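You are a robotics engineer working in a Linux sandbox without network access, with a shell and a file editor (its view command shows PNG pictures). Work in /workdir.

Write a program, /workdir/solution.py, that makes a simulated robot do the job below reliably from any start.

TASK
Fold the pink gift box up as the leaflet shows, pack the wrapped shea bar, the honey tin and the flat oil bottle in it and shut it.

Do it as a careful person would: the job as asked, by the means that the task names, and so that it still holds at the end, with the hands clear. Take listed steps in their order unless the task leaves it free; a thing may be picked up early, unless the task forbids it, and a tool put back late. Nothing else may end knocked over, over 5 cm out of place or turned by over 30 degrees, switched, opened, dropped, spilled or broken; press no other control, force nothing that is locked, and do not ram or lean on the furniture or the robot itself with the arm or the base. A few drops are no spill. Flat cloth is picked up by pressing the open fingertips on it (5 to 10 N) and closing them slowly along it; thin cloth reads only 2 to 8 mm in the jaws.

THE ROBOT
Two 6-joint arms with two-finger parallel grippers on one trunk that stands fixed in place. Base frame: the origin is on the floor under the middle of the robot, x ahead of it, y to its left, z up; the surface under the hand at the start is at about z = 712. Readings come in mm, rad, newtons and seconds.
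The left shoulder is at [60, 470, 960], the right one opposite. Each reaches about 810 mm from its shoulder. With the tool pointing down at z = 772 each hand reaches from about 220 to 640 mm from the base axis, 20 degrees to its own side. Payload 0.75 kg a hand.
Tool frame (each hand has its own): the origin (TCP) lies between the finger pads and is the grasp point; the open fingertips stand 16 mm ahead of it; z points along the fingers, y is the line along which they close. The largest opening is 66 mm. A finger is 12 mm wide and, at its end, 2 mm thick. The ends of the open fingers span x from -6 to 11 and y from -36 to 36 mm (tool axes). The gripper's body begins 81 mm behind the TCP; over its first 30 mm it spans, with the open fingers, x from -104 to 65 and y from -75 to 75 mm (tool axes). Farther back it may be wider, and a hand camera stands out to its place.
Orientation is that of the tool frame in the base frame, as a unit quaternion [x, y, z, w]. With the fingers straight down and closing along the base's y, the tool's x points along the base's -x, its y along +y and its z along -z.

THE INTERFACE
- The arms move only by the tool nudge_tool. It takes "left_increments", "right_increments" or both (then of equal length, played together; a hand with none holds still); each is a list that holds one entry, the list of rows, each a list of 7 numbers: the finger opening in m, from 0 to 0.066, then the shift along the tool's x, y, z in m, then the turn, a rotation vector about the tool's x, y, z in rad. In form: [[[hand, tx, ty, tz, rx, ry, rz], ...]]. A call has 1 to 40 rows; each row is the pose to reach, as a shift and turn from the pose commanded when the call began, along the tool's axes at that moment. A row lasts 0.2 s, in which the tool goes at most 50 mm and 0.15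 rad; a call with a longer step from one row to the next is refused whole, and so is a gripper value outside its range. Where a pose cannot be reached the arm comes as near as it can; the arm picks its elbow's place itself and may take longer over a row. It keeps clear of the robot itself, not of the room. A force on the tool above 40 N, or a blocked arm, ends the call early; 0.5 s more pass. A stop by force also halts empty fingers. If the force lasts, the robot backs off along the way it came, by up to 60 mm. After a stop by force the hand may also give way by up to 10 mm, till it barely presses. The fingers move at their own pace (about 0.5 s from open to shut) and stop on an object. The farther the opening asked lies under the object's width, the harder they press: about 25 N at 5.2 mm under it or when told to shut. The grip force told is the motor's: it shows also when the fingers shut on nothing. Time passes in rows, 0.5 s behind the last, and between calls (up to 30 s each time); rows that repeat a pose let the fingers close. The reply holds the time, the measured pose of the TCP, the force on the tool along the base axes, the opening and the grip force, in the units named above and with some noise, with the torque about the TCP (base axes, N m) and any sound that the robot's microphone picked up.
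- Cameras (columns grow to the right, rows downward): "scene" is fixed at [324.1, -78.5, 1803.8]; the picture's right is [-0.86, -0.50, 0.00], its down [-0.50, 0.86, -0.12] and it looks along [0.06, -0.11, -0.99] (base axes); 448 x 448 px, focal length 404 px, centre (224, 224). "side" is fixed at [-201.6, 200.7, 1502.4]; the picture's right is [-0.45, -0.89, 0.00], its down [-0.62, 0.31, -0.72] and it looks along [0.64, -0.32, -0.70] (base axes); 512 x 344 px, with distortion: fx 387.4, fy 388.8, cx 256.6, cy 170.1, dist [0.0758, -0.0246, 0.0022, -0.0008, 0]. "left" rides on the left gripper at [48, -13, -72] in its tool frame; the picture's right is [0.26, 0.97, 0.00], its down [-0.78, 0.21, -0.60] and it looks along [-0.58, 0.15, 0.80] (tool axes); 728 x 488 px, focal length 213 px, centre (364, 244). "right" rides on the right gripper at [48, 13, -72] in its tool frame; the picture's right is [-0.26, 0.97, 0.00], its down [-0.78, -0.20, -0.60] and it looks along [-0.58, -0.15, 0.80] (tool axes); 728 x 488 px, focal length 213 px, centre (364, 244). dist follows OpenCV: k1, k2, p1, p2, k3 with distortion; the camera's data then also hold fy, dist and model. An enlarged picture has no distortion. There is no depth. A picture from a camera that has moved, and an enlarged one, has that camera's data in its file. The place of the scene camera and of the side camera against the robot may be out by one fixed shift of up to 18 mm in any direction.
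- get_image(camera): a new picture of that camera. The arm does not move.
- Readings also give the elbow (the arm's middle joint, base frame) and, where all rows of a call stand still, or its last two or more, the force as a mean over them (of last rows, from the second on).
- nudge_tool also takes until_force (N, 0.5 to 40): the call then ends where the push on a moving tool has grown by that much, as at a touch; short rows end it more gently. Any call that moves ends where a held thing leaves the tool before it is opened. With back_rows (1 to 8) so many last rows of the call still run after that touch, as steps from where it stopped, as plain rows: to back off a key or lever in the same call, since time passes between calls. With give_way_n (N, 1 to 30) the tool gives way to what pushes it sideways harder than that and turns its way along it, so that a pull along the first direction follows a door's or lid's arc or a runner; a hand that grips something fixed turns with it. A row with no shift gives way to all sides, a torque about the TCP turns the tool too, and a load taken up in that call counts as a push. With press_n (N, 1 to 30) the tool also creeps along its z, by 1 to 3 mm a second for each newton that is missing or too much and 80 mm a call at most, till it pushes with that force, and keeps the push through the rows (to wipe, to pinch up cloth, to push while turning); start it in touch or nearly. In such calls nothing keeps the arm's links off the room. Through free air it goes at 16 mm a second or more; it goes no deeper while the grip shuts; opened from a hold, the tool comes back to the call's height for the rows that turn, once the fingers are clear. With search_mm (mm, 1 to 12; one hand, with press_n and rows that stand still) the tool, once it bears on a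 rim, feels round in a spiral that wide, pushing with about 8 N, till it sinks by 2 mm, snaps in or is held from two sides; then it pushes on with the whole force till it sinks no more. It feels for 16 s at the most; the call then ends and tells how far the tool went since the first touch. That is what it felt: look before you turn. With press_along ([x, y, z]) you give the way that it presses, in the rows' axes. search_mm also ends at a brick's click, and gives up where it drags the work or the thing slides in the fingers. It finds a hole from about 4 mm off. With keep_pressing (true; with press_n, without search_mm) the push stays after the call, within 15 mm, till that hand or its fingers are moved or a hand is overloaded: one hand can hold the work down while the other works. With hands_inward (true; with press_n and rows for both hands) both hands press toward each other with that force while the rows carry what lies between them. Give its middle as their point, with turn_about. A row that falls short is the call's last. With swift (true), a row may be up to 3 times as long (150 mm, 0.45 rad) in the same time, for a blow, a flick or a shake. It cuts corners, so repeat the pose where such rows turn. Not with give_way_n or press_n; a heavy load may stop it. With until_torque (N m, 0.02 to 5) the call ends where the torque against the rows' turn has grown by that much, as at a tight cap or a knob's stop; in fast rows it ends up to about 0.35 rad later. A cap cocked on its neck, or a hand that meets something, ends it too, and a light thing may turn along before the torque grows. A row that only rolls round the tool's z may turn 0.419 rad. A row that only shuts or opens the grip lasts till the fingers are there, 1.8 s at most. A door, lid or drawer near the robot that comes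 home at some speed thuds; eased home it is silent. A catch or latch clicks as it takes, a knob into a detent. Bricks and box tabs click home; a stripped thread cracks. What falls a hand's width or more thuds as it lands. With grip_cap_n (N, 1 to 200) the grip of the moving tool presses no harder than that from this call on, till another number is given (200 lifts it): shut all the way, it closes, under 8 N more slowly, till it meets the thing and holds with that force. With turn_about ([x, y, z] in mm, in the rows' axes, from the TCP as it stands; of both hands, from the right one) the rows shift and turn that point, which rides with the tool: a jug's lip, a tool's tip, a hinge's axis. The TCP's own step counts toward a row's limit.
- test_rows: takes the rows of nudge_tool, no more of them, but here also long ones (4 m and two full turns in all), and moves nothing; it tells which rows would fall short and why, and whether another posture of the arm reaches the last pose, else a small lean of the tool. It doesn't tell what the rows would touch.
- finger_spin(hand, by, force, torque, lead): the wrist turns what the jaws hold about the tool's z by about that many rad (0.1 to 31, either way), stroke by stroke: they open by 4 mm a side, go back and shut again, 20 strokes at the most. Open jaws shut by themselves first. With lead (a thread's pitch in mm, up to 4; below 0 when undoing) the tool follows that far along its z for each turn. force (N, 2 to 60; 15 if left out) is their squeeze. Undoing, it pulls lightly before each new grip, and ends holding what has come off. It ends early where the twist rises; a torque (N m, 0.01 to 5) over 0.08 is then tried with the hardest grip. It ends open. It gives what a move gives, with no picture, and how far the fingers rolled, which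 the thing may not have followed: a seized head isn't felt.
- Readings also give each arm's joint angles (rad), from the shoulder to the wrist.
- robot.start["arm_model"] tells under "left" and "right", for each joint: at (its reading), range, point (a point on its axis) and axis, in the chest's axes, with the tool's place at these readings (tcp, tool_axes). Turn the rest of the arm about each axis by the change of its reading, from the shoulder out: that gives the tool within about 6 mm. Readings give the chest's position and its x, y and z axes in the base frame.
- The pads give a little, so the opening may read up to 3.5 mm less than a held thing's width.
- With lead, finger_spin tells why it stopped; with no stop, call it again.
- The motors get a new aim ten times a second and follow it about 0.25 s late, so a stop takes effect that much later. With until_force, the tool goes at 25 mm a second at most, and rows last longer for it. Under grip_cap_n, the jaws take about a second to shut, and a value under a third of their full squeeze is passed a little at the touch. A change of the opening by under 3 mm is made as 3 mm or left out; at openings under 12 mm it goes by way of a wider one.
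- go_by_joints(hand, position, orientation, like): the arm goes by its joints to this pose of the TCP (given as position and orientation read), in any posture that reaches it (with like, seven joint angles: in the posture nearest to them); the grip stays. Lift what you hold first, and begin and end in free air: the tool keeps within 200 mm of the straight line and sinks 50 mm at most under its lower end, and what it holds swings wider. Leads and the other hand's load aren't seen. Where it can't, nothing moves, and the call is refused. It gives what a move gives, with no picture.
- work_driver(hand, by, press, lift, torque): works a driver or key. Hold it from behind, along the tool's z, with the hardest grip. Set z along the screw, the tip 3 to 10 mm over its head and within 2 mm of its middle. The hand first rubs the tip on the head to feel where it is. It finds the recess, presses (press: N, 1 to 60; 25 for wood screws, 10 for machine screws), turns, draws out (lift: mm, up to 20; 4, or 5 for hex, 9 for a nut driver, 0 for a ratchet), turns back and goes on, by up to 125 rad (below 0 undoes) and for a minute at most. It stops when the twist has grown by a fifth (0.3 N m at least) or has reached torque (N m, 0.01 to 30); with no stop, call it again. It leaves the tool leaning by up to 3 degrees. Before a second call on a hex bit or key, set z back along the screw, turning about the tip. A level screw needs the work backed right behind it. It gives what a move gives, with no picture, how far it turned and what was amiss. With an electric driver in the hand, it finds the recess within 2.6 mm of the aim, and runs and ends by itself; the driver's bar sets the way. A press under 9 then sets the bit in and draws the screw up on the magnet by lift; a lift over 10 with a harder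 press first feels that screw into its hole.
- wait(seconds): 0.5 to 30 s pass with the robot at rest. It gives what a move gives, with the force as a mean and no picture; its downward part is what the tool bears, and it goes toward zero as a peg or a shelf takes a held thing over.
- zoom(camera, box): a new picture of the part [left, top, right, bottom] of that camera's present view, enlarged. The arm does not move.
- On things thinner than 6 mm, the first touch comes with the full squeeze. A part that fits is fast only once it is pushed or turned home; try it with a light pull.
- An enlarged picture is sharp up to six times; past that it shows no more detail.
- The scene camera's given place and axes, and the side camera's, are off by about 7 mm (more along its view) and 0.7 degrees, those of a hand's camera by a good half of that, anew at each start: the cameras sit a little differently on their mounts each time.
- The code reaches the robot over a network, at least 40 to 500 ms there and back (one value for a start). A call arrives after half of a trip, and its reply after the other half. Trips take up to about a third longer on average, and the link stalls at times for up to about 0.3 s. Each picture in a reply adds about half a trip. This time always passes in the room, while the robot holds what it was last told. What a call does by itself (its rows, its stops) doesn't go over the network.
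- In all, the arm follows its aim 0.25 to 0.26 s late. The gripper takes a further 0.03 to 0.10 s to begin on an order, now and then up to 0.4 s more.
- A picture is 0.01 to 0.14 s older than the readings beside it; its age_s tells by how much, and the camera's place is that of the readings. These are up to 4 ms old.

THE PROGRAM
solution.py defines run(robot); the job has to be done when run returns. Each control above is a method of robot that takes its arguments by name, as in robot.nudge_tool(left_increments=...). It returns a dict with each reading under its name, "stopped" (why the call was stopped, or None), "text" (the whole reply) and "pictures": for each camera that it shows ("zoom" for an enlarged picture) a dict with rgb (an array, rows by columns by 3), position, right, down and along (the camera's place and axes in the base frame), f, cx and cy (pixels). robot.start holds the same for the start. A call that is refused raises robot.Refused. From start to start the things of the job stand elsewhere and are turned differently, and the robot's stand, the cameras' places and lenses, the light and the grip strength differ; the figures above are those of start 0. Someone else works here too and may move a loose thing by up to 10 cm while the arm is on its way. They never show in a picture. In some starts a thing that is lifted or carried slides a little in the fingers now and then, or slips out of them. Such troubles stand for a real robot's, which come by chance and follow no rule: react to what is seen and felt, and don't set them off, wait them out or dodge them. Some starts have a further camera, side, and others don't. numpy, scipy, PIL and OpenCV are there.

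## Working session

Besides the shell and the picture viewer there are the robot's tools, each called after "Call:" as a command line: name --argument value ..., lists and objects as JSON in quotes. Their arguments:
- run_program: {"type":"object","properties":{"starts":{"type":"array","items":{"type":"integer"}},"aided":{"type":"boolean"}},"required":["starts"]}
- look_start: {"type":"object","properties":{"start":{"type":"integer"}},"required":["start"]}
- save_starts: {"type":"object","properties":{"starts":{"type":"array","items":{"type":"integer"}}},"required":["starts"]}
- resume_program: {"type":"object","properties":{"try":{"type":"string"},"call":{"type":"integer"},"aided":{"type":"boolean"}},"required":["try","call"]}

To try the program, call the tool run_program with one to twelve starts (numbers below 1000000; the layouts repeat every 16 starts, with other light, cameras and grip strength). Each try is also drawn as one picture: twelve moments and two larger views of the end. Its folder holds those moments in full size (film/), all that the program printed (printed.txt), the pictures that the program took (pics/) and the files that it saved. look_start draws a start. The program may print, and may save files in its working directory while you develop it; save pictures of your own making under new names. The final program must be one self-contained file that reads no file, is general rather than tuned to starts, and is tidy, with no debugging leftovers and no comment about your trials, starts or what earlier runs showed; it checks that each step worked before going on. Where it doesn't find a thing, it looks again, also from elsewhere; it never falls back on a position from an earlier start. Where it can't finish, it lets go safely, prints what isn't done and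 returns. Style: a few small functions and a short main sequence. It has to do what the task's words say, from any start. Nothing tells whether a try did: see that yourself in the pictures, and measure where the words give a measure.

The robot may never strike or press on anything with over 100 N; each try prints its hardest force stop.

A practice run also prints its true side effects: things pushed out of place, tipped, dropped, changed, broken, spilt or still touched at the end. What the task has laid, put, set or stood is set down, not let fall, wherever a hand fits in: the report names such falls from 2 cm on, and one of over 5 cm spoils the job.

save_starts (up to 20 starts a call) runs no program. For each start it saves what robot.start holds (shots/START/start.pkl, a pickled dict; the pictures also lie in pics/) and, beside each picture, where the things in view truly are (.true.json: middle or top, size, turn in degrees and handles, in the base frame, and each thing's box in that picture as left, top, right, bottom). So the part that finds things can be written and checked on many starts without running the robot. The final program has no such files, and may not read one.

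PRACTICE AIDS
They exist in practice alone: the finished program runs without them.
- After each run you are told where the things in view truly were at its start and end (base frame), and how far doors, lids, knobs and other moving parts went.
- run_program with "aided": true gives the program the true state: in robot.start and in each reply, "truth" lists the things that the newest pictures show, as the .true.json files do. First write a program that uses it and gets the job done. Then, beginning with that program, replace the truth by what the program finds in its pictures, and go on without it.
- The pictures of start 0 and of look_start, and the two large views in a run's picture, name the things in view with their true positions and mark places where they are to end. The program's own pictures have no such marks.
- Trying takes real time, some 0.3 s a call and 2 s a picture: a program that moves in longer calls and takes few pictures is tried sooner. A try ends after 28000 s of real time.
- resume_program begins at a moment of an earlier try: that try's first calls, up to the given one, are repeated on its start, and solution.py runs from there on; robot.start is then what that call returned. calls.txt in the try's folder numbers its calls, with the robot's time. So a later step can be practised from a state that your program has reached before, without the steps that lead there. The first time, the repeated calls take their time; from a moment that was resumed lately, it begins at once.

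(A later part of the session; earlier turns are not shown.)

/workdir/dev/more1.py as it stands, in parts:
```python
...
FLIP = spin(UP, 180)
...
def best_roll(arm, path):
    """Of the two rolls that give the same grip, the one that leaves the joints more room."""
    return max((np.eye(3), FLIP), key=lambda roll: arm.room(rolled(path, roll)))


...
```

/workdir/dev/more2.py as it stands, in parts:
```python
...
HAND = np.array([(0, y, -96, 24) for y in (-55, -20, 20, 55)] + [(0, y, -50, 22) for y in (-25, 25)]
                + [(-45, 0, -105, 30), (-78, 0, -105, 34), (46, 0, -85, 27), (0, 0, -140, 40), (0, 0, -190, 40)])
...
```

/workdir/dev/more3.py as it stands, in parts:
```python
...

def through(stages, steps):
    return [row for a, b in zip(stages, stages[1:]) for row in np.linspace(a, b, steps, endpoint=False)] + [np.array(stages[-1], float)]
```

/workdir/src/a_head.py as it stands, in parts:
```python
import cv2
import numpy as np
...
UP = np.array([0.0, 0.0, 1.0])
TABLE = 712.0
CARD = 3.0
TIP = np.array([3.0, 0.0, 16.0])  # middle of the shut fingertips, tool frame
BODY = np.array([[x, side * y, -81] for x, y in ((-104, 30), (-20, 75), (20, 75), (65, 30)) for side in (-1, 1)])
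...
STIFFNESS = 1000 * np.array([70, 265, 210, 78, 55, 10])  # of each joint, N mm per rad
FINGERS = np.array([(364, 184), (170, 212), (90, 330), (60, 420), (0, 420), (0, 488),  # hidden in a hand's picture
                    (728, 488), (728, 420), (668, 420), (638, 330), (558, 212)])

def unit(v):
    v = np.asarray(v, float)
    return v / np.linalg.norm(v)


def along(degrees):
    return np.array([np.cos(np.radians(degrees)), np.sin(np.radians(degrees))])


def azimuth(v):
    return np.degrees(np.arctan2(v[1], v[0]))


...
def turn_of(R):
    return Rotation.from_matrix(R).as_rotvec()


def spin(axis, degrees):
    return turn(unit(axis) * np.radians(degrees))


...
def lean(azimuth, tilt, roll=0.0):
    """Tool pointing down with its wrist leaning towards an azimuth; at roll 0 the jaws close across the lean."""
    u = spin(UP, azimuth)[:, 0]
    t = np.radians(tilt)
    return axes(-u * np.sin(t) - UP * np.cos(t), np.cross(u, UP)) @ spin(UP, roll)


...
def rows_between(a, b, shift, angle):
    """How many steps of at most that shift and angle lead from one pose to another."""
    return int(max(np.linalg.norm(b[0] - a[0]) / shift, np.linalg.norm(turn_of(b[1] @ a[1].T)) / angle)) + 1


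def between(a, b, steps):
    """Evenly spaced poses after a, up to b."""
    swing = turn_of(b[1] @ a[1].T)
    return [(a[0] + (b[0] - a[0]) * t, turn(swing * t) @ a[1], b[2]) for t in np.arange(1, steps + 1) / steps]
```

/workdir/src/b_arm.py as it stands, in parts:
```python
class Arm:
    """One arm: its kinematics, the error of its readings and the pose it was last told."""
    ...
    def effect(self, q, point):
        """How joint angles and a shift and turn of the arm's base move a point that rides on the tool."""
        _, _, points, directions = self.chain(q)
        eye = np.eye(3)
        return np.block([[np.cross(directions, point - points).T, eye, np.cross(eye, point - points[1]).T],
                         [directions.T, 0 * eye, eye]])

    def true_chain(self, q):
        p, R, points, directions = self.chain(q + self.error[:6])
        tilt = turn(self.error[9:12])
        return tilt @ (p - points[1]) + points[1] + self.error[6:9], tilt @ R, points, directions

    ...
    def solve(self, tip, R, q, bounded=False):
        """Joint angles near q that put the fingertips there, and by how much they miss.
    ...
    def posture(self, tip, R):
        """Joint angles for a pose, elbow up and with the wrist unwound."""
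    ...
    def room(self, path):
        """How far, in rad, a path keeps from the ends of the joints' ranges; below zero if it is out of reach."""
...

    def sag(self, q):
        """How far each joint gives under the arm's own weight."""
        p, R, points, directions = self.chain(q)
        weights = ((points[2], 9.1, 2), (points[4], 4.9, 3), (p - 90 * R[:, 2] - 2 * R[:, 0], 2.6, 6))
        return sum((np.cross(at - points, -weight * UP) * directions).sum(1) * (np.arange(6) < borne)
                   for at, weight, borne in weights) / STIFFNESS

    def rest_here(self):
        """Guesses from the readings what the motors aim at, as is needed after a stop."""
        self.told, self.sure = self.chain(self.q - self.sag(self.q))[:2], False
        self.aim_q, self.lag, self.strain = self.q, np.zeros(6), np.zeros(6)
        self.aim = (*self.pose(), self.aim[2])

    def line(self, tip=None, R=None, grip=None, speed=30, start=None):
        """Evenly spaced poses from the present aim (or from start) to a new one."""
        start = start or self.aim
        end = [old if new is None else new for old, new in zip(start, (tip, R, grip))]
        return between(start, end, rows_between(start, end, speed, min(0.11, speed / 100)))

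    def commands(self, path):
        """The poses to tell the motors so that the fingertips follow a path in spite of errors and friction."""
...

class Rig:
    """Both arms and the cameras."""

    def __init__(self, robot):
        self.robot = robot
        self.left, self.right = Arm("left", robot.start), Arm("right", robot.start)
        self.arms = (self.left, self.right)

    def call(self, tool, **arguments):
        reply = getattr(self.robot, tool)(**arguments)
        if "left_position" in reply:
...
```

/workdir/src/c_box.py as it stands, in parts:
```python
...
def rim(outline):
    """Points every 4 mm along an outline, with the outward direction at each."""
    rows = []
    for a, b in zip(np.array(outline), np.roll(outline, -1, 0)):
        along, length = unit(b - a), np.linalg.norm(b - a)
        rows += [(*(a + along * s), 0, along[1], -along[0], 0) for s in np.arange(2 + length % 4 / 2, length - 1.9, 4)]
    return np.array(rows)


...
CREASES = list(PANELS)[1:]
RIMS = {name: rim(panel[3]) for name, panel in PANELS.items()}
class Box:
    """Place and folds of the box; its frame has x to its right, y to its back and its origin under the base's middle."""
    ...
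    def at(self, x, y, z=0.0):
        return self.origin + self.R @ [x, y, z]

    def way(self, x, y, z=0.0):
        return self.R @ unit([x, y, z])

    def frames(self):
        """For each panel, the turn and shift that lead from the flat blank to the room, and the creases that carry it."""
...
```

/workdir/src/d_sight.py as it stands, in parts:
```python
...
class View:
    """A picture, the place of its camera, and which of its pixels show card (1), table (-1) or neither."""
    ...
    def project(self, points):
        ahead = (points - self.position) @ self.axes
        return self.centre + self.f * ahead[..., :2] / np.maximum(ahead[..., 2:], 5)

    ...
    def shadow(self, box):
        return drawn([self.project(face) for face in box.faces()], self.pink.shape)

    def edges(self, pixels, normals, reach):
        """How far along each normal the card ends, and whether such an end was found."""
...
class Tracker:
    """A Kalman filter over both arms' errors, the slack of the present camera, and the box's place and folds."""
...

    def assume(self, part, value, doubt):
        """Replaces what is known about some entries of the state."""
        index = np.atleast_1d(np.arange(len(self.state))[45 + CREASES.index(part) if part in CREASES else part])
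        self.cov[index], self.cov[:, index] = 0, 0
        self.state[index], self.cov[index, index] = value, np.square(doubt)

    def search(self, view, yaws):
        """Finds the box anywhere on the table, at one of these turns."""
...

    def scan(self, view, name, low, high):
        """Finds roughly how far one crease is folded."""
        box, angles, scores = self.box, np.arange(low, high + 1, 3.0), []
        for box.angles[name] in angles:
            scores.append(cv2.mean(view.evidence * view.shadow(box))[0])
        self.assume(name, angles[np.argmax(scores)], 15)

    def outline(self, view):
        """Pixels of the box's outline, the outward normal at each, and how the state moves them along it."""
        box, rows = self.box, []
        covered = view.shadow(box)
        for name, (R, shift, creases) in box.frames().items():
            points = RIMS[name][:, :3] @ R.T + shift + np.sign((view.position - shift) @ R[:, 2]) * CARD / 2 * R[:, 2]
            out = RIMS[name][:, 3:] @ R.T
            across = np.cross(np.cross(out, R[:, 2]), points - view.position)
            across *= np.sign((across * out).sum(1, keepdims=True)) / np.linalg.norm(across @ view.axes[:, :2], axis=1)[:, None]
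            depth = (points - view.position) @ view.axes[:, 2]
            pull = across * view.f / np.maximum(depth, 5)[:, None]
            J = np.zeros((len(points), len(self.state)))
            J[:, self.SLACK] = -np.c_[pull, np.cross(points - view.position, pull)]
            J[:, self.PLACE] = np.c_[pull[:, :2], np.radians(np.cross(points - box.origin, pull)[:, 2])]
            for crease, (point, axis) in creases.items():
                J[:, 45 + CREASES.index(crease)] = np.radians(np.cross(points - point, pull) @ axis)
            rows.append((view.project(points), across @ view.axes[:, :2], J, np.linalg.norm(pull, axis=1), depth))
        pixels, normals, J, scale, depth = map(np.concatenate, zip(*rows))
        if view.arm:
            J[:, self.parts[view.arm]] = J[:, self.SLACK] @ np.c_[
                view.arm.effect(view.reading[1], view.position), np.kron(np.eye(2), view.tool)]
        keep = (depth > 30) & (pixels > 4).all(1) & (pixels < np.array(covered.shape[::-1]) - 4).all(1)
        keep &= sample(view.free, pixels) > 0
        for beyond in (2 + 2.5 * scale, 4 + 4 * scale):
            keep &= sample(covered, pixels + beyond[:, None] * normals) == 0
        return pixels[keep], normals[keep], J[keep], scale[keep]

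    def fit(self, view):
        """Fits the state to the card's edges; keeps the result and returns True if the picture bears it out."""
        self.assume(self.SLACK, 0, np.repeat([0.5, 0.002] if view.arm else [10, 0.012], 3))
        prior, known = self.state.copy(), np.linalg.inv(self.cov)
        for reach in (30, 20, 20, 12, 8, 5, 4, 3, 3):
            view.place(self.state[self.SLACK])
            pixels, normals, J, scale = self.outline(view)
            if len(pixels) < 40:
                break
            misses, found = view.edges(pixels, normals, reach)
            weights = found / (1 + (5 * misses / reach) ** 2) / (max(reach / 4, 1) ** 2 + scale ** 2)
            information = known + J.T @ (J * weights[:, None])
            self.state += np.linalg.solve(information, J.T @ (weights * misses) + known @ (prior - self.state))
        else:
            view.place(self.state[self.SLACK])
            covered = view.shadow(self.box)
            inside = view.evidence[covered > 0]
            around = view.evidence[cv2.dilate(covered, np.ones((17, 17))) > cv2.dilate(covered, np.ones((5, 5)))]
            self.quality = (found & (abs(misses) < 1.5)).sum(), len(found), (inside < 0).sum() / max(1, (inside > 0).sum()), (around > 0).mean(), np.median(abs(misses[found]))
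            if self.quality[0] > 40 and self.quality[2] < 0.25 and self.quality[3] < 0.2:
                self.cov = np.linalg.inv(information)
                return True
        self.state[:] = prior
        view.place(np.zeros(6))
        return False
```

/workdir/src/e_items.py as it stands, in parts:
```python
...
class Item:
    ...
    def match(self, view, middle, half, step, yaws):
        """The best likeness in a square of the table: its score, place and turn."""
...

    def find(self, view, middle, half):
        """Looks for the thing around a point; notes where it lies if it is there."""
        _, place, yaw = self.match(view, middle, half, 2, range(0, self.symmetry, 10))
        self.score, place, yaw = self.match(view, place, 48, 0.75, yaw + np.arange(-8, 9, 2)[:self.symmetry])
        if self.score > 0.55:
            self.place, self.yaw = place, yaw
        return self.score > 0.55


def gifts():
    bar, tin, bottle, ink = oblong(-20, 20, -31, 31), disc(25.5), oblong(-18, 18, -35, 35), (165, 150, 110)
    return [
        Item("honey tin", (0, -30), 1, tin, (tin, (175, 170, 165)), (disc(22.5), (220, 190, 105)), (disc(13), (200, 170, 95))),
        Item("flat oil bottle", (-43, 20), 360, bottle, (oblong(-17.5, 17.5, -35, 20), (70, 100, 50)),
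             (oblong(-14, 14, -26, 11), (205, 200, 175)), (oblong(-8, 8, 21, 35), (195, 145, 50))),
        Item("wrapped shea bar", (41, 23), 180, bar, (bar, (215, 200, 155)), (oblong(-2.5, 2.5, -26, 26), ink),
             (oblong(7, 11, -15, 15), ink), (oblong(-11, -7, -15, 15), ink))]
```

```bash
cd /workdir; cat runs/0[2-5]*/log.txt | grep TEXT | sed 's/[0-9.-]\+/#/g' | cut -c1-330 | sort | uniq -c | sort -rn | head -20; sed -n 1,200p runs/042_start15/log.txt | cut -c1-170 | tail -34; cat runs/044_start15/log.txt runs/045_start15/log.txt | cut -c1-170 | head -24
```

```text
     30    TEXT ['stops so far: #, the hardest at # N']
     11    TEXT ["left hand out of reach, approached as far as the arm can: row # (row #: the arm can't take that pose from this posture; short by # mm and # rad)"]
      9    TEXT ['right hand out of reach, approached as far as the arm can: row # (row #: the arm would meet the other arm; short by # mm and # rad)']
      2    TEXT ['the left forearm leant on something, up to # N']
      2    TEXT ["left hand out of reach, approached as far as the arm can: row # (row #: the arm can't take that pose from this posture; short by # mm and # rad)", 'stops so far: #, the hardest at # N']
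      1    TEXT ['stops so far: #, the hardest at # N', 'stopped (left hand): the arm was blocked (hand on the other arm); the commanded pose is now the measured one']
      1    TEXT ['stopped (left hand): the force on the tool passed its limit at # N (the readings are from after the stop); the commanded pose is now the measured one']
      1    TEXT ['right hand out of reach, approached as far as the arm can: row # (row #: the arm would meet the other arm; short by # mm and # rad)', 'the left wrist leant on something, up to # N']
      1    TEXT ['heard: click, click']
      1    TEXT ["right hand out of reach, approached as far as the arm can: row # (row #: the arm would meet the robot's body; short by # mm and # rad)"]
      1    TEXT ["left hand out of reach, approached as far as the arm can: row # (row #: the arm would meet the robot's body; short by # mm and # rad)"]
238 L 602s [ -45.4 -111.1   75.4] e [-0.4 -4.2 -0.5] t-28.0/-28.4 F [-5  7  2] w 0.0 1N (360 -20 713 y180 t0) LS=77 RS=84 LFE=84 RFE=84 LBE=85 RBE=85 FW=40 WT=14 IW=38 
239 L 603s [-45.4 -90.   81.7] e [-0.4  0.8  1.2] t-24.7/-24.7 F [-4  6  4] w 0.0 1N (360 -20 713 y180 t0) LS=77 RS=84 LFE=84 RFE=84 LBE=85 RBE=85 FW=54 WT=15 IW=41 
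240 L 604s [-46.5 -75.6  83.1] e [-1.5  0.9  1.4] t-18.2/-18.0 F [-4  5  3] w 0.0 0N (360 -20 713 y180 t0) LS=77 RS=84 LFE=84 RFE=85 LBE=85 RBE=85 FW=64 WT=15 IW=42 
241 L 606s [-46.6 -61.5  81.9] e [-1.6  0.8  1.7] t-11.4/-11.3 F [-3  5  3] w 0.0 0N (360 -20 713 y180 t0) LS=76 RS=83 LFE=85 RFE=87 LBE=85 RBE=85 FW=74 WT=15 IW=42 
242 L 608s [-46.5 -52.7  77.6] e [-1.5  1.8  2.3] t-7.0/-6.7 F [-2  4  3] w 3.9 0N (360 -20 713 y180 t0) LS=76 RS=83 LFE=88 RFE=88 LBE=85 RBE=85 FW=84 WT=15 IW=42 
243 L 609s [-45.5 -54.   71.2] e [-0.5  2.2  2.8] t-4.4/-4.0 F [-2  4  6] w 16.0 0N (360 -20 713 y180 t0) LS=76 RS=83 LFE=92 RFE=91 LBE=85 RBE=85 FW=90 WT=15 IW=43 
244 L 611s [-45.8 -57.8  65.5] e [-0.8  4.4  4.3] t-2.0/-1.3 F [-2  2  5] w 34.3 1N (360 -20 713 y180 t0) LS=77 RS=83 LFE=91 RFE=89 LBE=85 RBE=85 FW=89 WT=16 IW=58 
245 L 612s [-45.6 -63.2  56.2] e [-0.6  2.7  2.1] t-0.3/0.0 F [-3  3  7] w 44.5 1N (360 -20 713 y180 t0) LS=78 RS=83 LFE=88 RFE=89 LBE=85 RBE=85 FW=86 WT=16 IW=79 
246 L 613s [-45.4 -62.6  48.8] e [-0.4  2.7  2. ] t-0.2/0.0 F [ 2 -2  6] w 44.5 0N (360 -20 713 y180 t0) LS=80 RS=83 LFE=89 RFE=89 LBE=85 RBE=85 FW=88 WT=15 IW=93 
247 L 615s [-44.6 -63.1  41.5] e [0.4 2.5 1.7] t-0.4/0.0 F [ 2 -4  8] w 40.2 4N (360 -20 713 y180 t0) LS=82 RS=83 LFE=89 RFE=89 LBE=85 RBE=85 FW=89 WT=15 IW=106 
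248 L 617s [-44.7 -62.8  38.5] e [0.3 3.1 5.2] t-0.4/0.0 F [ 1 -5 12] w 35.9 3N (360 -20 713 y180 t0) LS=83 RS=83 LFE=89 RFE=89 LBE=85 RBE=85 FW=89 WT=18 IW=111 
249 L 618s [-44.6 -61.8  34.4] e [0.4 4.4 6.8] t-0.7/0.0 F [ 2 -6 16] w 30.4 2N (360 -20 713 y180 t0) LS=84 RS=84 LFE=89 RFE=89 LBE=85 RBE=85 FW=89 WT=23 IW=113 
250 L 620s [-45.  -62.6  31. ] e [ 1.   5.7 13. ] t-0.7/0.0 F [-2  2 25] w 18.3 33N (359 -19 713 y180 t0) LS=85 RS=85 LFE=89 RFE=89 LBE=85 RBE=84 FW=89 WT=34 IW=118 LID=0
251 look side (359 -19 713 y180 t0) LS=86 RS=86 LFE=89 RFE=89 LBE=85 RBE=84 FW=90 WT=42 IW=124 LID=0
252 R 622s [ 1.4 51.  29.2] e [ 0.4 -1.4  0.6] t0.1/0.0 F [ 1  1 -4] w 12.1 0N (359 -19 713 y180 t0) LS=87 RS=87 LFE=90 RFE=90 LBE=85 RBE=84 FW=90 WT=58 IW=121 
253 R 624s [ 1.6 51.4 89.2] e [ 0.6 -0.9 -0.8] t-0.1/0.0 F [ 2  2 -2] w 12.1 0N (359 -19 714 y180 t0) LS=87 RS=87 LFE=90 RFE=90 LBE=85 RBE=84 FW=90 WT=59 IW=120 
gap 18.093136765271367 0.10737998819764641 [[ 0.3 -0.9  0.4]
 [-0.9 -0.3  0.1]
 [ 0.  -0.4 -0.9]]
   TEXT ['right hand out of reach, approached as far as the arm can: row 23 (row 23: the arm would meet the other arm; short by 6.0 mm and 0.14 rad)', 'the left wrist lea
254 R 630s [ 62.5 -17.   90. ] e [0. 0. 0.] t5.7/5.7 F [-2 -4  2] w 0.0 4N (360 -19 714 y180 t0) LS=87 RS=87 LFE=90 RFE=90 LBE=85 RBE=84 FW=90 WT=59 IW=119 
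   TEXT ['right hand out of reach, approached as far as the arm can: row 1 (row 1: the arm would meet the other arm; short by 8.0 mm and 0.0 rad)']
255 R 631s [ 62.5 -16.9  88.5] e [0. 0. 0.] t5.5/5.5 F [-1 -3  1] w 0.0 4N (360 -19 714 y180 t0) LS=87 RS=87 LFE=90 RFE=90 LBE=85 RBE=84 FW=90 WT=59 IW=119 
   TEXT ['right hand out of reach, approached as far as the arm can: row 1 (row 1: the arm would meet the other arm; short by 35.0 mm and 0.052 rad)']
256 R 632s [ 62.4 -18.2  88.6] e [0. 0. 0.] t5.6/5.6 F [-1 -3  1] w 0.0 4N (360 -20 714 y180 t0) LS=87 RS=87 LFE=90 RFE=90 LBE=85 RBE=84 FW=90 WT=59 IW=119 
   TEXT ['right hand out of reach, approached as far as the arm can: row 1 (row 1: the arm would meet the other arm; short by 42.0 mm and 0.087 rad)']
257 R 633s [ 63.  -18.5  86.5] e [0. 0. 0.] t5.6/5.6 F [-2 -2  1] w 0.0 4N (360 -20 714 y180 t0) LS=87 RS=87 LFE=90 RFE=90 LBE=85 RBE=84 FW=90 WT=59 IW=119 
   TEXT ['right hand out of reach, approached as far as the arm can: row 1 (row 1: the arm would meet the other arm; short by 28.0 mm and 0.052 rad)']
258 R 634s [ 63.  -18.6  86.6] e [0. 0. 0.] t5.8/5.8 F [-2 -4  0] w 0.0 5N (360 -20 714 y180 t0) LS=87 RS=87 LFE=90 RFE=90 LBE=85 RBE=84 FW=90 WT=59 IW=119 
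   TEXT ['right hand out of reach, approached as far as the arm can: row 1 (row 1: the arm would meet the other arm; short by 32.0 mm and 0.07 rad)']
259 R 636s [ 63.  -18.7  86.6] e [0. 0. 0.] t5.8/5.8 F [-3 -5  3] w 0.0 4N (360 -20 714 y180 t0) LS=87 RS=87 LFE=90 RFE=90 LBE=85 RBE=84 FW=90 WT=59 IW=119 
   TEXT ['right hand out of reach, approached as far as the arm can: row 1 (row 1: the arm would meet the other arm; short by 36.0 mm and 0.07 rad)']
260 R 637s [ 62.9 -18.7  86.6] e [0. 0. 0.] t5.8/5.8 F [-4 -5  1] w 0.0 3N (360 -20 714 y180 t0) LS=87 RS=87 LFE=90 RFE=90 LBE=85 RBE=84 FW=90 WT=59 IW=119 
261 look side (360 -20 714 y180 t0) LS=87 RS=87 LFE=90 RFE=90 LBE=85 RBE=84 FW=90 WT=60 IW=119
90 gap 21.68002424523263 -0.03749279333581068 [ 0.  1. -0.]
270 gap 21.314051421509433 0.07347099538467006 [ 0. -1.  0.]
254 R 626s [70.  -2.2 80.9] e [ 1.  -2.2  0.9] t18.4/20.0 F [ 0 -4  0] w 0.0 4N (360 -19 714 y180 t0) LS=87 RS=87 RFE=90 LBE=85 RBE=84 FW=90 WT=59 IW=120 
255 R 628s [ 70.7 -64.1  66.2] e [ 1.7 -0.1  0.2] t19.1/20.0 F [-2 -5  1] w 0.0 4N (360 -19 714 y180 t0) LS=87 RS=87 RFE=90 LBE=85 RBE=84 FW=90 WT=59 IW=120 
256 R 630s [ 70.6 -66.2  56.6] e [ 1.6 -2.2  2.6] t19.1/20.0 F [-2 -4  4] w 0.0 4N (360 -19 714 y180 t0) LS=87 RS=87 RFE=90 LBE=85 RBE=84 FW=90 WT=59 IW=119 
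257 R 631s [ 70.1 -66.5  56.2] e [ 1.1 -2.5  3.2] t19.3/20.0 F [-1  2 17] w 0.0 4N (360 -19 714 y180 t0) LS=88 RS=88 RFE=90 LBE=85 RBE=84 FW=90 WT=60 IW=119 
258 R 633s [ 69.9 -67.6  56.3] e [ 0.9 -2.6  4.1] t19.4/20.0 F [ 1  0 23] w 0.0 4N (360 -20 714 y180 t0) LS=88 RS=88 RFE=90 LBE=85 RBE=84 FW=90 WT=60 IW=118 
259 R 634s [ 69.7 -67.5  56.2] e [ 0.7 -2.5  4.6] t19.3/20.0 F [ 0  0 27] w 0.0 4N (360 -20 714 y180 t0) LS=88 RS=88 RFE=89 LBE=85 RBE=84 FW=90 WT=62 IW=117 
260 R 636s [ 69.6 -67.2  56. ] e [ 0.6 -2.2  4.9] t19.3/20.0 F [ 1  1 32] w 0.0 4N (360 -20 714 y180 t0) LS=88 RS=88 RFE=89 LBE=85 RBE=84 FW=90 WT=64 IW=115 
   TEXT ["right hand out of reach, approached as far as the arm can: row 1 (row 1: the arm would meet the robot's body; short by 6.0 mm and 0.017 rad)"]
261 R 637s [ 69.7 -66.9  55.5] e [0. 0. 0.] t19.4/19.4 F [ 0  0 29] w 0.0 4N (360 -20 714 y180 t0) LS=88 RS=88 RFE=89 LBE=85 RBE=84 FW=90 WT=69 IW=111 
262 look side (360 -20 714 y180 t0) LS=88 RS=88 RFE=89 LBE=85 RBE=84 FW=90 WT=70 IW=109
   TEXT ['heard: click, click']
[ 0.6 -2.  31.5] (360 -20 714 y180 t0) LS=88 RS=88 RFE=90 LBE=85 RBE=84 FW=90 WT=81 IW=98
[-0.9 -0.6 31.4] (360 -20 714 y180 t0) LS=89 RS=89 RFE=90 LBE=85 RBE=84 FW=90 WT=84 IW=96
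[-0.7 -1.  32.3] (360 -20 714 y180 t0) LS=89 RS=89 RFE=89 LBE=85 RBE=84 FW=90 WT=86 IW=94
[-1.2 -0.5 33.8] (360 -20 714 y180 t0) LS=89 RS=89 RFE=89 LBE=85 RBE=84 FW=90 WT=87 IW=93 BW=0
[-0.5 -0.3 33. ] (360 -20 714 y180 t1) LS=89 RS=89 RFE=89 LBE=85 RBE=84 FW=90 WT=88 IW=92 BW=0
[-1.1 -0.1 33.5] (360 -20 714 y180 t1) LS=89 RS=89 RFE=89 LBE=85 RBE=84 FW=90 WT=88 IW=92 BW=0
269 R 657s [ 71.7 -62.3  54.2] e [  2.    4.6 -21.4] t18.2/19.4 F [ 2  5 13] w 0.0 4N (360 -20 713 y-180 t0) LS=89 RS=89 RFE=90 LBE=85 RBE=84 FW=90 WT=88 IW=92 
270 L 658s [-46.2 -66.5  22.9] e [-1.2  3.8  4.9] t-0.6/0.0 F [-2  1 -1] w 30.4 0N (360 -21 714 y-180 t0) LS=89 RS=89 RFE=90 LBE=85 RBE=84 FW=90 WT=88 IW=92 
271 L 660s [-45.8 -67.3  46.4] e [-0.8  3.   3.4] t-0.3/0.0 F [ 3 -4 -2] w 30.4 0N (360 -21 714 y-180 t0) LS=89 RS=89 RFE=90 LBE=85 RBE=84 FW=90 WT=88 IW=92 
272 L 661s [-45.3 -68.6  91.6] e [-0.3  1.7  1.6] t-0.1/0.0 F [ 0  0 -2] w 30.4 0N (360 -21 714 y-180 t0) LS=89 RS=89 RFE=90 LBE=85 RBE=84 FW=90 WT=88 IW=92 
273 look side (360 -21 714 y-180 t0) LS=89 RS=89 RFE=90 LBE=85 RBE=84 FW=90 WT=88 IW=92
```

```bash
cd /workdir; python3 - <<'E'
s=open('src/b_arm.py').read()
i=s.index('\n\nclass Rig:')
open('src/b_arm.py','w').write(s[:i].replace('''    def sag(self, q):''','''    def best_roll(self, path):
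        """Of the two rolls that give the same grip, the path in that one which leaves the joints more room."""
        return max(([(tip, R @ roll, grip) for tip, R, grip in path] for roll in (np.eye(3), FLIP)), key=self.room)

    def trail(self):
        return np.linalg.norm(self.pose()[0] - self.aim[0])

    def sag(self, q):'''))
s=open('src/a_head.py').read()
s=s.replace("TIP = np","FLIP = np.diag([-1.0, -1.0, 1.0])  # half a turn about the tool's axis\nTIP = np",1)
s=s.replace("FINGERS =","""HAND = np.array([(0, y, -96, 24) for y in (-55, -20, 20, 55)] + [(0, y, -50, 22) for y in (-25, 25)]  # as balls
                + [(-45, 0, -105, 30), (-78, 0, -105, 34), (46, 0, -85, 27), (0, 0, -140, 40), (0, 0, -190, 40)])
FINGERS =""",1)
s=s.replace('''

def unit(''','''

class Failed(Exception):
    """A step could not be done."""


class Stopped(Failed):
    """A move did not run its course."""


def unit(''',1)
s+='''

def through(stages, steps):
    """Evenly spaced rows of numbers that lead through the given ones."""
    return np.vstack([np.linspace(a, b, steps, endpoint=False) for a, b in zip(stages, stages[1:])] + [stages[-1]])


def gap(path, other):
    """The least distance between two hands anywhere on their paths."""
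    a, b = (np.vstack([tip + (HAND[:, :3] - TIP) @ R.T for tip, R, _ in poses]) for poses in (path, other))
    reach = np.tile(HAND[:, 3], len(path))[:, None] + np.tile(HAND[:, 3], len(other))
    return (np.linalg.norm(a[:, None] - b, axis=2) - reach).min()
'''
open('src/a_head.py','w').write(s)

s=open('src/c_box.py').read()
s+='''
    def rims(self):
        return np.vstack([RIMS[name][:, :3] @ R.T + shift for name, (R, shift, _) in self.frames().items()])

    def on_lid(self, wall, lid, r, off, x=0):
        """A point r from the lid's crease and off its outer face, with back wall and lid at these angles."""
        y, z = 48.1 * along(wall) + r * along(wall + lid) + off * along(wall + lid - 90)
        return self.at(x, 71.6 + y, CARD / 2 + z)

    def towards(self, goal, share):
        """The box that share of the way to another place."""
        x, y, _ = self.origin + share * (goal.origin - self.origin)
        return Box(x, y, self.yaw + share * ((goal.yaw - self.yaw + 180) % 360 - 180), self.angles)


WORKPLACE = Box(372, -38, 180)  # here both hands reach what they have to fold
'''
s=s.replace("        along, length = unit(b - a), np.linalg.norm(b - a)\n        rows += [(*(a + along * s), 0, along[1], -along[0], 0)","        way, length = unit(b - a), np.linalg.norm(b - a)\n        rows += [(*(a + way * s), 0, way[1], -way[0], 0)")
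open('src/c_box.py','w').write(s)

s=open('src/d_sight.py').read()
i=s.index('    def scan(self'); j=s.index('    def outline(self')
s=s[:i]+'''    def scan(self, view, name, expected):
        """Finds roughly how far one crease is folded."""
        box, angles, scores = self.box, np.arange(0, 115, 3.0), []
        for box.angles[name] in angles:
            scores.append(cv2.sumElems(view.evidence * view.shadow(box))[0])
        return angles[np.argmax(scores - abs(angles - expected))]

'''+s[j:]
i=s.index('    def fit(self')
s=s[:i]+'''    def fit(self, view, loose=()):
        """Fits the state to the card's edges; keeps the result and returns True if the picture bears it out."""
        self.assume(self.SLACK, 0, np.repeat([0.5, 0.002] if view.arm else [10, 0.012], 3))
        prior, known = self.state.copy(), np.linalg.inv(self.cov)
        for reach in (30, 20, 20, 12, 9, 8, 5, 4, 3, 3):
            view.place(self.state[self.SLACK])
            for name in loose if reach == 9 else ():
                self.state[self.index(name)] = self.scan(view, name, prior[self.index(name)])
            pixels, normals, J, scale = self.outline(view)
            misses, found = view.edges(pixels, normals, reach)
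            weights = found / (1 + (5 * misses / reach) ** 2) / (max(reach / 4, 1) ** 2 + scale ** 2)
            information = known + J.T @ (J * weights[:, None])
            self.state += np.linalg.solve(information, J.T @ (weights * misses) + known @ (prior - self.state))
        covered = view.shadow(self.box)
        inside = view.evidence[covered > 0]
        around = view.evidence[cv2.dilate(covered, np.ones((17, 17))) > cv2.dilate(covered, np.ones((5, 5)))]
        surprise = (self.state - prior) @ known @ (self.state - prior)
        self.quality = ((found & (abs(misses) < 1.5)).sum(), len(found), (inside < 0).sum() / max(1, (inside > 0).sum()), (around > 0).sum() / max(1, around.size), surprise)
        if self.quality[0] > 40 and self.quality[2] < 0.25 and self.quality[3] < 0.2 and surprise < 60:
            self.cov = np.linalg.inv(information)
            return True
        self.state[:] = prior
        view.place(np.zeros(6))
        return False

    def loosen(self, loose):
        """Allows for what the hands may have done to the box since it was last seen."""
        self.assume(self.PLACE, self.state[self.PLACE], [12, 12, 4])
        for name, angle in self.box.angles.items():
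            self.assume(name, angle, 30 if name in loose else 1 if abs(angle) < 5 else 4)

    def update(self, view, loose=()):
        """Fits the box where it was, or else wherever the picture shows it."""
        if self.fit(view, loose):
            return True
        place = self.state[self.PLACE].copy()
        self.search(view, place[2] + np.arange(-48, 49, 4))
        if self.fit(view, loose):
            return True
        self.assume(self.PLACE, place, [12, 12, 4])
        return False
'''
s=s.replace('''    def assume(self, part, value, doubt):
        """Replaces what is known about some entries of the state."""
        index = np.atleast_1d(np.arange(len(self.state))[45 + CREASES.index(part) if part in CREASES else part])
''','''    def index(self, part):
        return np.arange(len(self.state))[45 + CREASES.index(part) if part in CREASES else part]

    def assume(self, part, value, doubt=4):
        """Replaces what is known about a crease or another part of the state."""
        index = np.atleast_1d(self.index(part))
''').replace("J[:, 45 + CREASES.index(crease)]","J[:, self.index(crease)]")
open('src/d_sight.py','w').write(s)

s=open('src/e_items.py').read()
i=s.index('    def find(self'); j=s.index('\n\ndef gifts')
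s=s[:i]+'''    def find(self, view, middle, half, rivals):
        """Looks for the thing around a point; notes where it lies if nothing else fits better there."""
        _, place, yaw = self.match(view, middle, half, 2, range(0, self.symmetry, 10))
        self.score, place, yaw = self.match(view, place, 48, 0.75, yaw + np.arange(-8, 9, 2)[:self.symmetry])
        found = self.score > 0.52 and all(
            rival.match(view, place, 46, 2, range(0, rival.symmetry, 10))[0] < self.score for rival in rivals if rival is not self)
        self.place, self.yaw = (place, yaw) if found else (None, 0.0)
        return found

    def footprint(self):
        return self.outline @ spin(UP, self.yaw)[:2, :2].T + self.place
'''+s[j:]
open('src/e_items.py','w').write(s)
E
cat > src/f_rig.py <<'E'


class Rig:
    """Both arms, the cameras, and what is known about the box and the things to pack."""

    def __init__(self, robot):
        self.robot = robot
        self.left, self.right = self.arms = Arm("left", robot.start), Arm("right", robot.start)
        self.scene = View(robot.start["pictures"]["scene"])
        self.tracker, self.items, self.clicks = Tracker(self.arms), gifts(), 0

    @property
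    def box(self):
        return self.tracker.box

    def other(self, arm):
        return self.right if arm is self.left else self.left

    def call(self, tool, **arguments):
        reply = getattr(self.robot, tool)(**arguments)
        self.clicks += reply["text"].count("click")
        if "left_position" in reply:
            for arm in self.arms:
                arm.update(reply)
        return reply

    def play(self, paths, **options):
        """Runs the arms along their paths together."""
        count = max(len(path) for path in paths.values())
        plans = {arm: arm.commands(path + path[-1:] * (count - len(path))) for arm, path in paths.items()}
        rows = {arm: [arm.told] for arm in paths}
        for step in range(count):
            parts = max(rows_between(rows[arm][-1], plans[arm][step], 48, 0.145) for arm in paths)
            for arm in paths:
                rows[arm] += between(rows[arm][-1], plans[arm][step], parts)
        for first in range(1, max(map(len, rows.values())), 40):
            for arm in paths:
                p0, R0 = arm.told[:2]
                options[arm.name + "_increments"] = [[
                    [float(np.clip(grip, 0, 66)) / 1000, *((p - p0) @ R0 / 1000).tolist(), *turn_of(R0.T @ R).tolist()]
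                    for p, R, grip in rows[arm][first:first + 40]]]
            reply = self.call("nudge_tool", **options)
            for arm in paths:
                arm.told, arm.aim = rows[arm][:first + 40][-1], paths[arm][-1]
                if f"{arm.name} hand out of reach" in reply["text"]:
                    arm.rest_here()
            if reply["stopped"]:
                for arm in self.arms:
                    arm.rest_here()
                    arm.push = 0 * UP
                raise Stopped(reply["stopped"])

    def move(self, arm, tip=None, R=None, grip=None, speed=30, hold=0, **options):
        path = arm.line(tip, R, grip, speed)
        self.play({arm: path + path[-1:] * hold}, **options)

    def resync(self, arm):
        """Gives the motors a known aim again, in free air."""
        if arm.room([arm.aim]) > 0.1:
            p, R = arm.told[:2]
            self.call("go_by_joints", hand=arm.name, position=p.tolist(), like=np.insert(arm.q, 2, 0).tolist(),
                      orientation=Rotation.from_matrix(R).as_quat().tolist())
            arm.sure = True

    def travel(self, arm, tip, R, grip=None, over=None):
        """Goes up, across above the box while the wrist turns the way its joints allow, and down to a pose."""
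        over = over or max(self.box.rims()[:, 2].max() + 40, TABLE + 70)
        start, end = np.r_[arm.aim[0][:2], max(over, arm.aim[0][2])], np.r_[tip[:2], max(over, tip[2])]
        grip = arm.aim[2] if grip is None else grip
        path = arm.line(start)
        q0, q1 = arm.solve(start, arm.aim[1], arm.aim_q, bounded=True)[0], arm.posture(end, R)
        steps = int(max(np.linalg.norm(end - start) / 35, np.abs(q1 - q0).max() / 0.12)) + 1
        for t in np.arange(1, steps + 1) / steps:
            p, M = arm.true_chain(q0 + (q1 - q0) * t)[:2]
            p = p + M @ TIP
            path.append((np.r_[p[:2], max(p[2], min(start[2], end[2]))], M, grip))
        if not arm.sure:
            self.play({arm: path})
            self.resync(arm)
            path = [arm.aim]
        self.play({arm: path + arm.line(tip, R, start=path[-1], speed=20)})

    def follow(self, arm, path, most=25):
        """Follows a path against a springy load, pushing the harder the farther the fingertips trail."""
        for first in range(0, len(path), 2):
            self.play({arm: path[first:first + 2]})
            J = arm.effect(arm.q, arm.aim[0])[:3, :6]
            arm.push = arm.push + 0.8 * np.linalg.solve(J / STIFFNESS @ J.T + 0.3 * np.eye(3), arm.aim[0] - arm.pose()[0])
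            arm.push = arm.push * min(1, most / max(np.linalg.norm(arm.push), 1))

    def guarded(self, arm, path, rows=3):
        """Follows a path and stops if something holds the hand back."""
        for first in range(0, len(path), rows):
            self.play({arm: path[first:first + rows]})
            if arm.trail() > 14:
                raise Stopped(f"the {arm.name} hand was held back")

    def touch(self, arm, tip, R, grip):
        """Lowers the hand onto what lies at that pose; returns the shift to where it was met."""
        self.move(arm, tip + 7 * UP, R, grip, speed=15)
        arm.push = -3 * UP
        self.move(arm, tip, speed=4, hold=1)
        return (arm.pose()[0] - tip) * UP

    def press(self, arm, tip, R, grip, force):
        self.travel(arm, tip + 25 * UP, R, grip)
        rise = self.touch(arm, tip, R, grip)
        arm.push = -force * UP
        self.move(arm, tip + rise, hold=1)

    def withdraw(self, arm, grip=None):
        """Eases off, opens as far as told and draws the fingers back along themselves."""
        arm.push = 0 * UP
        self.move(arm, grip=grip, hold=0 if grip is None else 2)
        self.move(arm, arm.aim[0] - 28 * arm.aim[1][:, 2], speed=12)

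    def park(self, *arms):
        for arm in arms:
            tip = np.array([260, 400 * arm.side, 1000])
            if np.linalg.norm(arm.aim[0] - tip) > 40:
                if arm.push.any():
                    self.withdraw(arm)
                self.travel(arm, tip, lean(90 * arm.side, 0, 90 * arm.side))

    def let_go(self):
        """Frees both hands from whatever they touch and takes them away."""
        for arm in self.arms:
            arm.rest_here()
            self.withdraw(arm, min(66, arm.width + 14))
        self.park(*self.arms)

    def picture(self, arm):
        return View(self.call("get_image", camera=arm.name)["pictures"][arm.name], arm)

    def overview(self, x, y, half):
        """An enlarged picture of a part of the table from the scene camera, with the hands out of its way."""
        self.park(*self.arms)
        size = self.scene.rgb.shape[0]
        half = min(half * self.scene.f / (self.scene.position[2] - TABLE), size / 2)
        corner = np.clip(self.scene.project(np.array([x, y, TABLE])) - half, 0, size - 2 * half)
        reply = self.call("zoom", camera="scene", box=[int(edge) for edge in (*corner, *(corner + 2 * half))])
        return View(reply["pictures"]["zoom"])
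E
cat > src/g_look.py <<'E'


def outlook(arm, target, far, swing, tilt, roll):
    """The pose from which a hand's camera sees a target from that far, above its fingers."""
    R = lean(azimuth(arm.points[1] - target) + swing, tilt, roll)
    return target + R @ (TIP - far * unit([-0.08, 0, 1]) - [48, -13 * arm.side, -72]), R, 0


def in_sight(arm, pose, points):
    """The share of the points that a hand's camera shows above its fingers."""
    x, y, z = ((points - pose[0]) @ pose[1] + TIP - [48, -13 * arm.side, -72]).T
    rise = (0.97 * x - 0.26 * arm.side * y) / np.maximum(z, 1)
    return np.mean((-0.38 < rise) & (rise < 0.2) & (abs(y) < 1.2 * z))


def outlooks(rig, arm, wanted, around):
    """Poses within reach that show the wanted points and many of those around, the best first."""
    target = 0.7 * wanted.mean(0) + 0.3 * around.mean(0)
    poses = [outlook(arm, target, 370, swing, tilt, roll)
             for swing in (0, -35, 35) for tilt in (10, 20, 30, 40) for roll in range(0, 360, 45)]
    poses.sort(key=lambda pose: -(2 * in_sight(arm, pose, wanted) + in_sight(arm, pose, around) - 0.8 * pose[1][2, 2]
                                  - 0.1 * np.linalg.norm(turn_of(pose[1].T @ arm.aim[1]))))
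    return (pose for pose in poses if gap([pose], [rig.other(arm).aim]) > 50 and arm.room([pose]) > 0.1)


def find_box(rig):
    """Searches the whole table for the box, with the scene camera and, failing that, with the hands' cameras."""
    for arm in (None, rig.right, rig.left):
        if arm:
            rig.park(rig.other(arm))
            rig.travel(arm, *outlook(arm, np.array([380, 100 * arm.side - 100, TABLE]), 450, 0, 25, 90 * arm.side))
        view = rig.picture(arm) if arm else rig.overview(400, -120, 420)
        rig.tracker.search(view, range(0, 360, 4))
        if rig.tracker.fit(view):
            return
    raise Failed("the box is not to be seen")


def look(rig, arm, *loose):
    """Measures anew where the box lies and how far the named creases stand; returns the box."""
    for _ in range(2):
        box = rig.box
        faces = dict(zip(box.frames(), box.faces()[::2]))
        poses = outlooks(rig, arm, np.vstack([faces[name] for name in loose or ["base"]]), box.rims()[::8])
        for pose in islice(poses, 0, 12, 4):
            rig.travel(arm, *pose)
            rig.tracker.loosen(loose)
            if rig.tracker.update(rig.picture(arm), loose):
                return rig.box
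        find_box(rig)
    raise Failed("the box's edges are not to be made out")


def calibrate(rig):
    """Finds the flat blank, and learns from views of it how far each arm's readings are off."""
    find_box(rig)
    for arm in rig.arms:
        seen = 0
        for far, swing, tilt, roll in ((380, 0, 20, 90), (300, 35, 35, 180), (300, -35, 35, 270), (330, 0, 25, 0),
                                       (260, -20, 15, 225), (260, 20, 15, 45), (340, 0, 30, 315), (340, 0, 25, 135)):
            target = rig.box.at(0, 60) + [0, 60 * arm.side, 0]
            poses = [outlook(arm, target, far, swing, tilt + more, roll) for more in (0, 10, 20)]
            poses = [pose for pose in poses if arm.room([pose]) > 0.1]
            if poses and seen < 6:
                rig.travel(arm, *poses[0])
                seen += rig.tracker.update(rig.picture(arm))
        if seen < 3:
            raise Failed(f"the {arm.name} camera does not show the blank")
        rig.park(arm)


def find_items(rig, items):
    """Finds the things from above, and those that don't show there with the left hand's camera."""
    view = rig.overview(440, 10, 340)
    rig.tracker.loosen(())
    rig.tracker.update(view)
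    missing = [item for item in items if not item.find(view, np.array([450, 10]), 320, rig.items)]
    for spot in ((380, 130), (380, -20), (550, 130), (530, -20), (400, -170)):
        if missing:
            target = np.array([*spot, TABLE])
            rig.travel(rig.left, *next(outlooks(rig, rig.left, target[None], target[None])))
            view = rig.picture(rig.left)
            missing = [item for item in missing if not item.find(view, target, 170, rig.items)]
    if missing:
        raise Failed(f"the {missing[0].name} is not to be seen")
    return view
E
sed -i 's/^import cv2$/from itertools import islice, product\n\nimport cv2/' src/a_head.py
```

```text
(no output)
```

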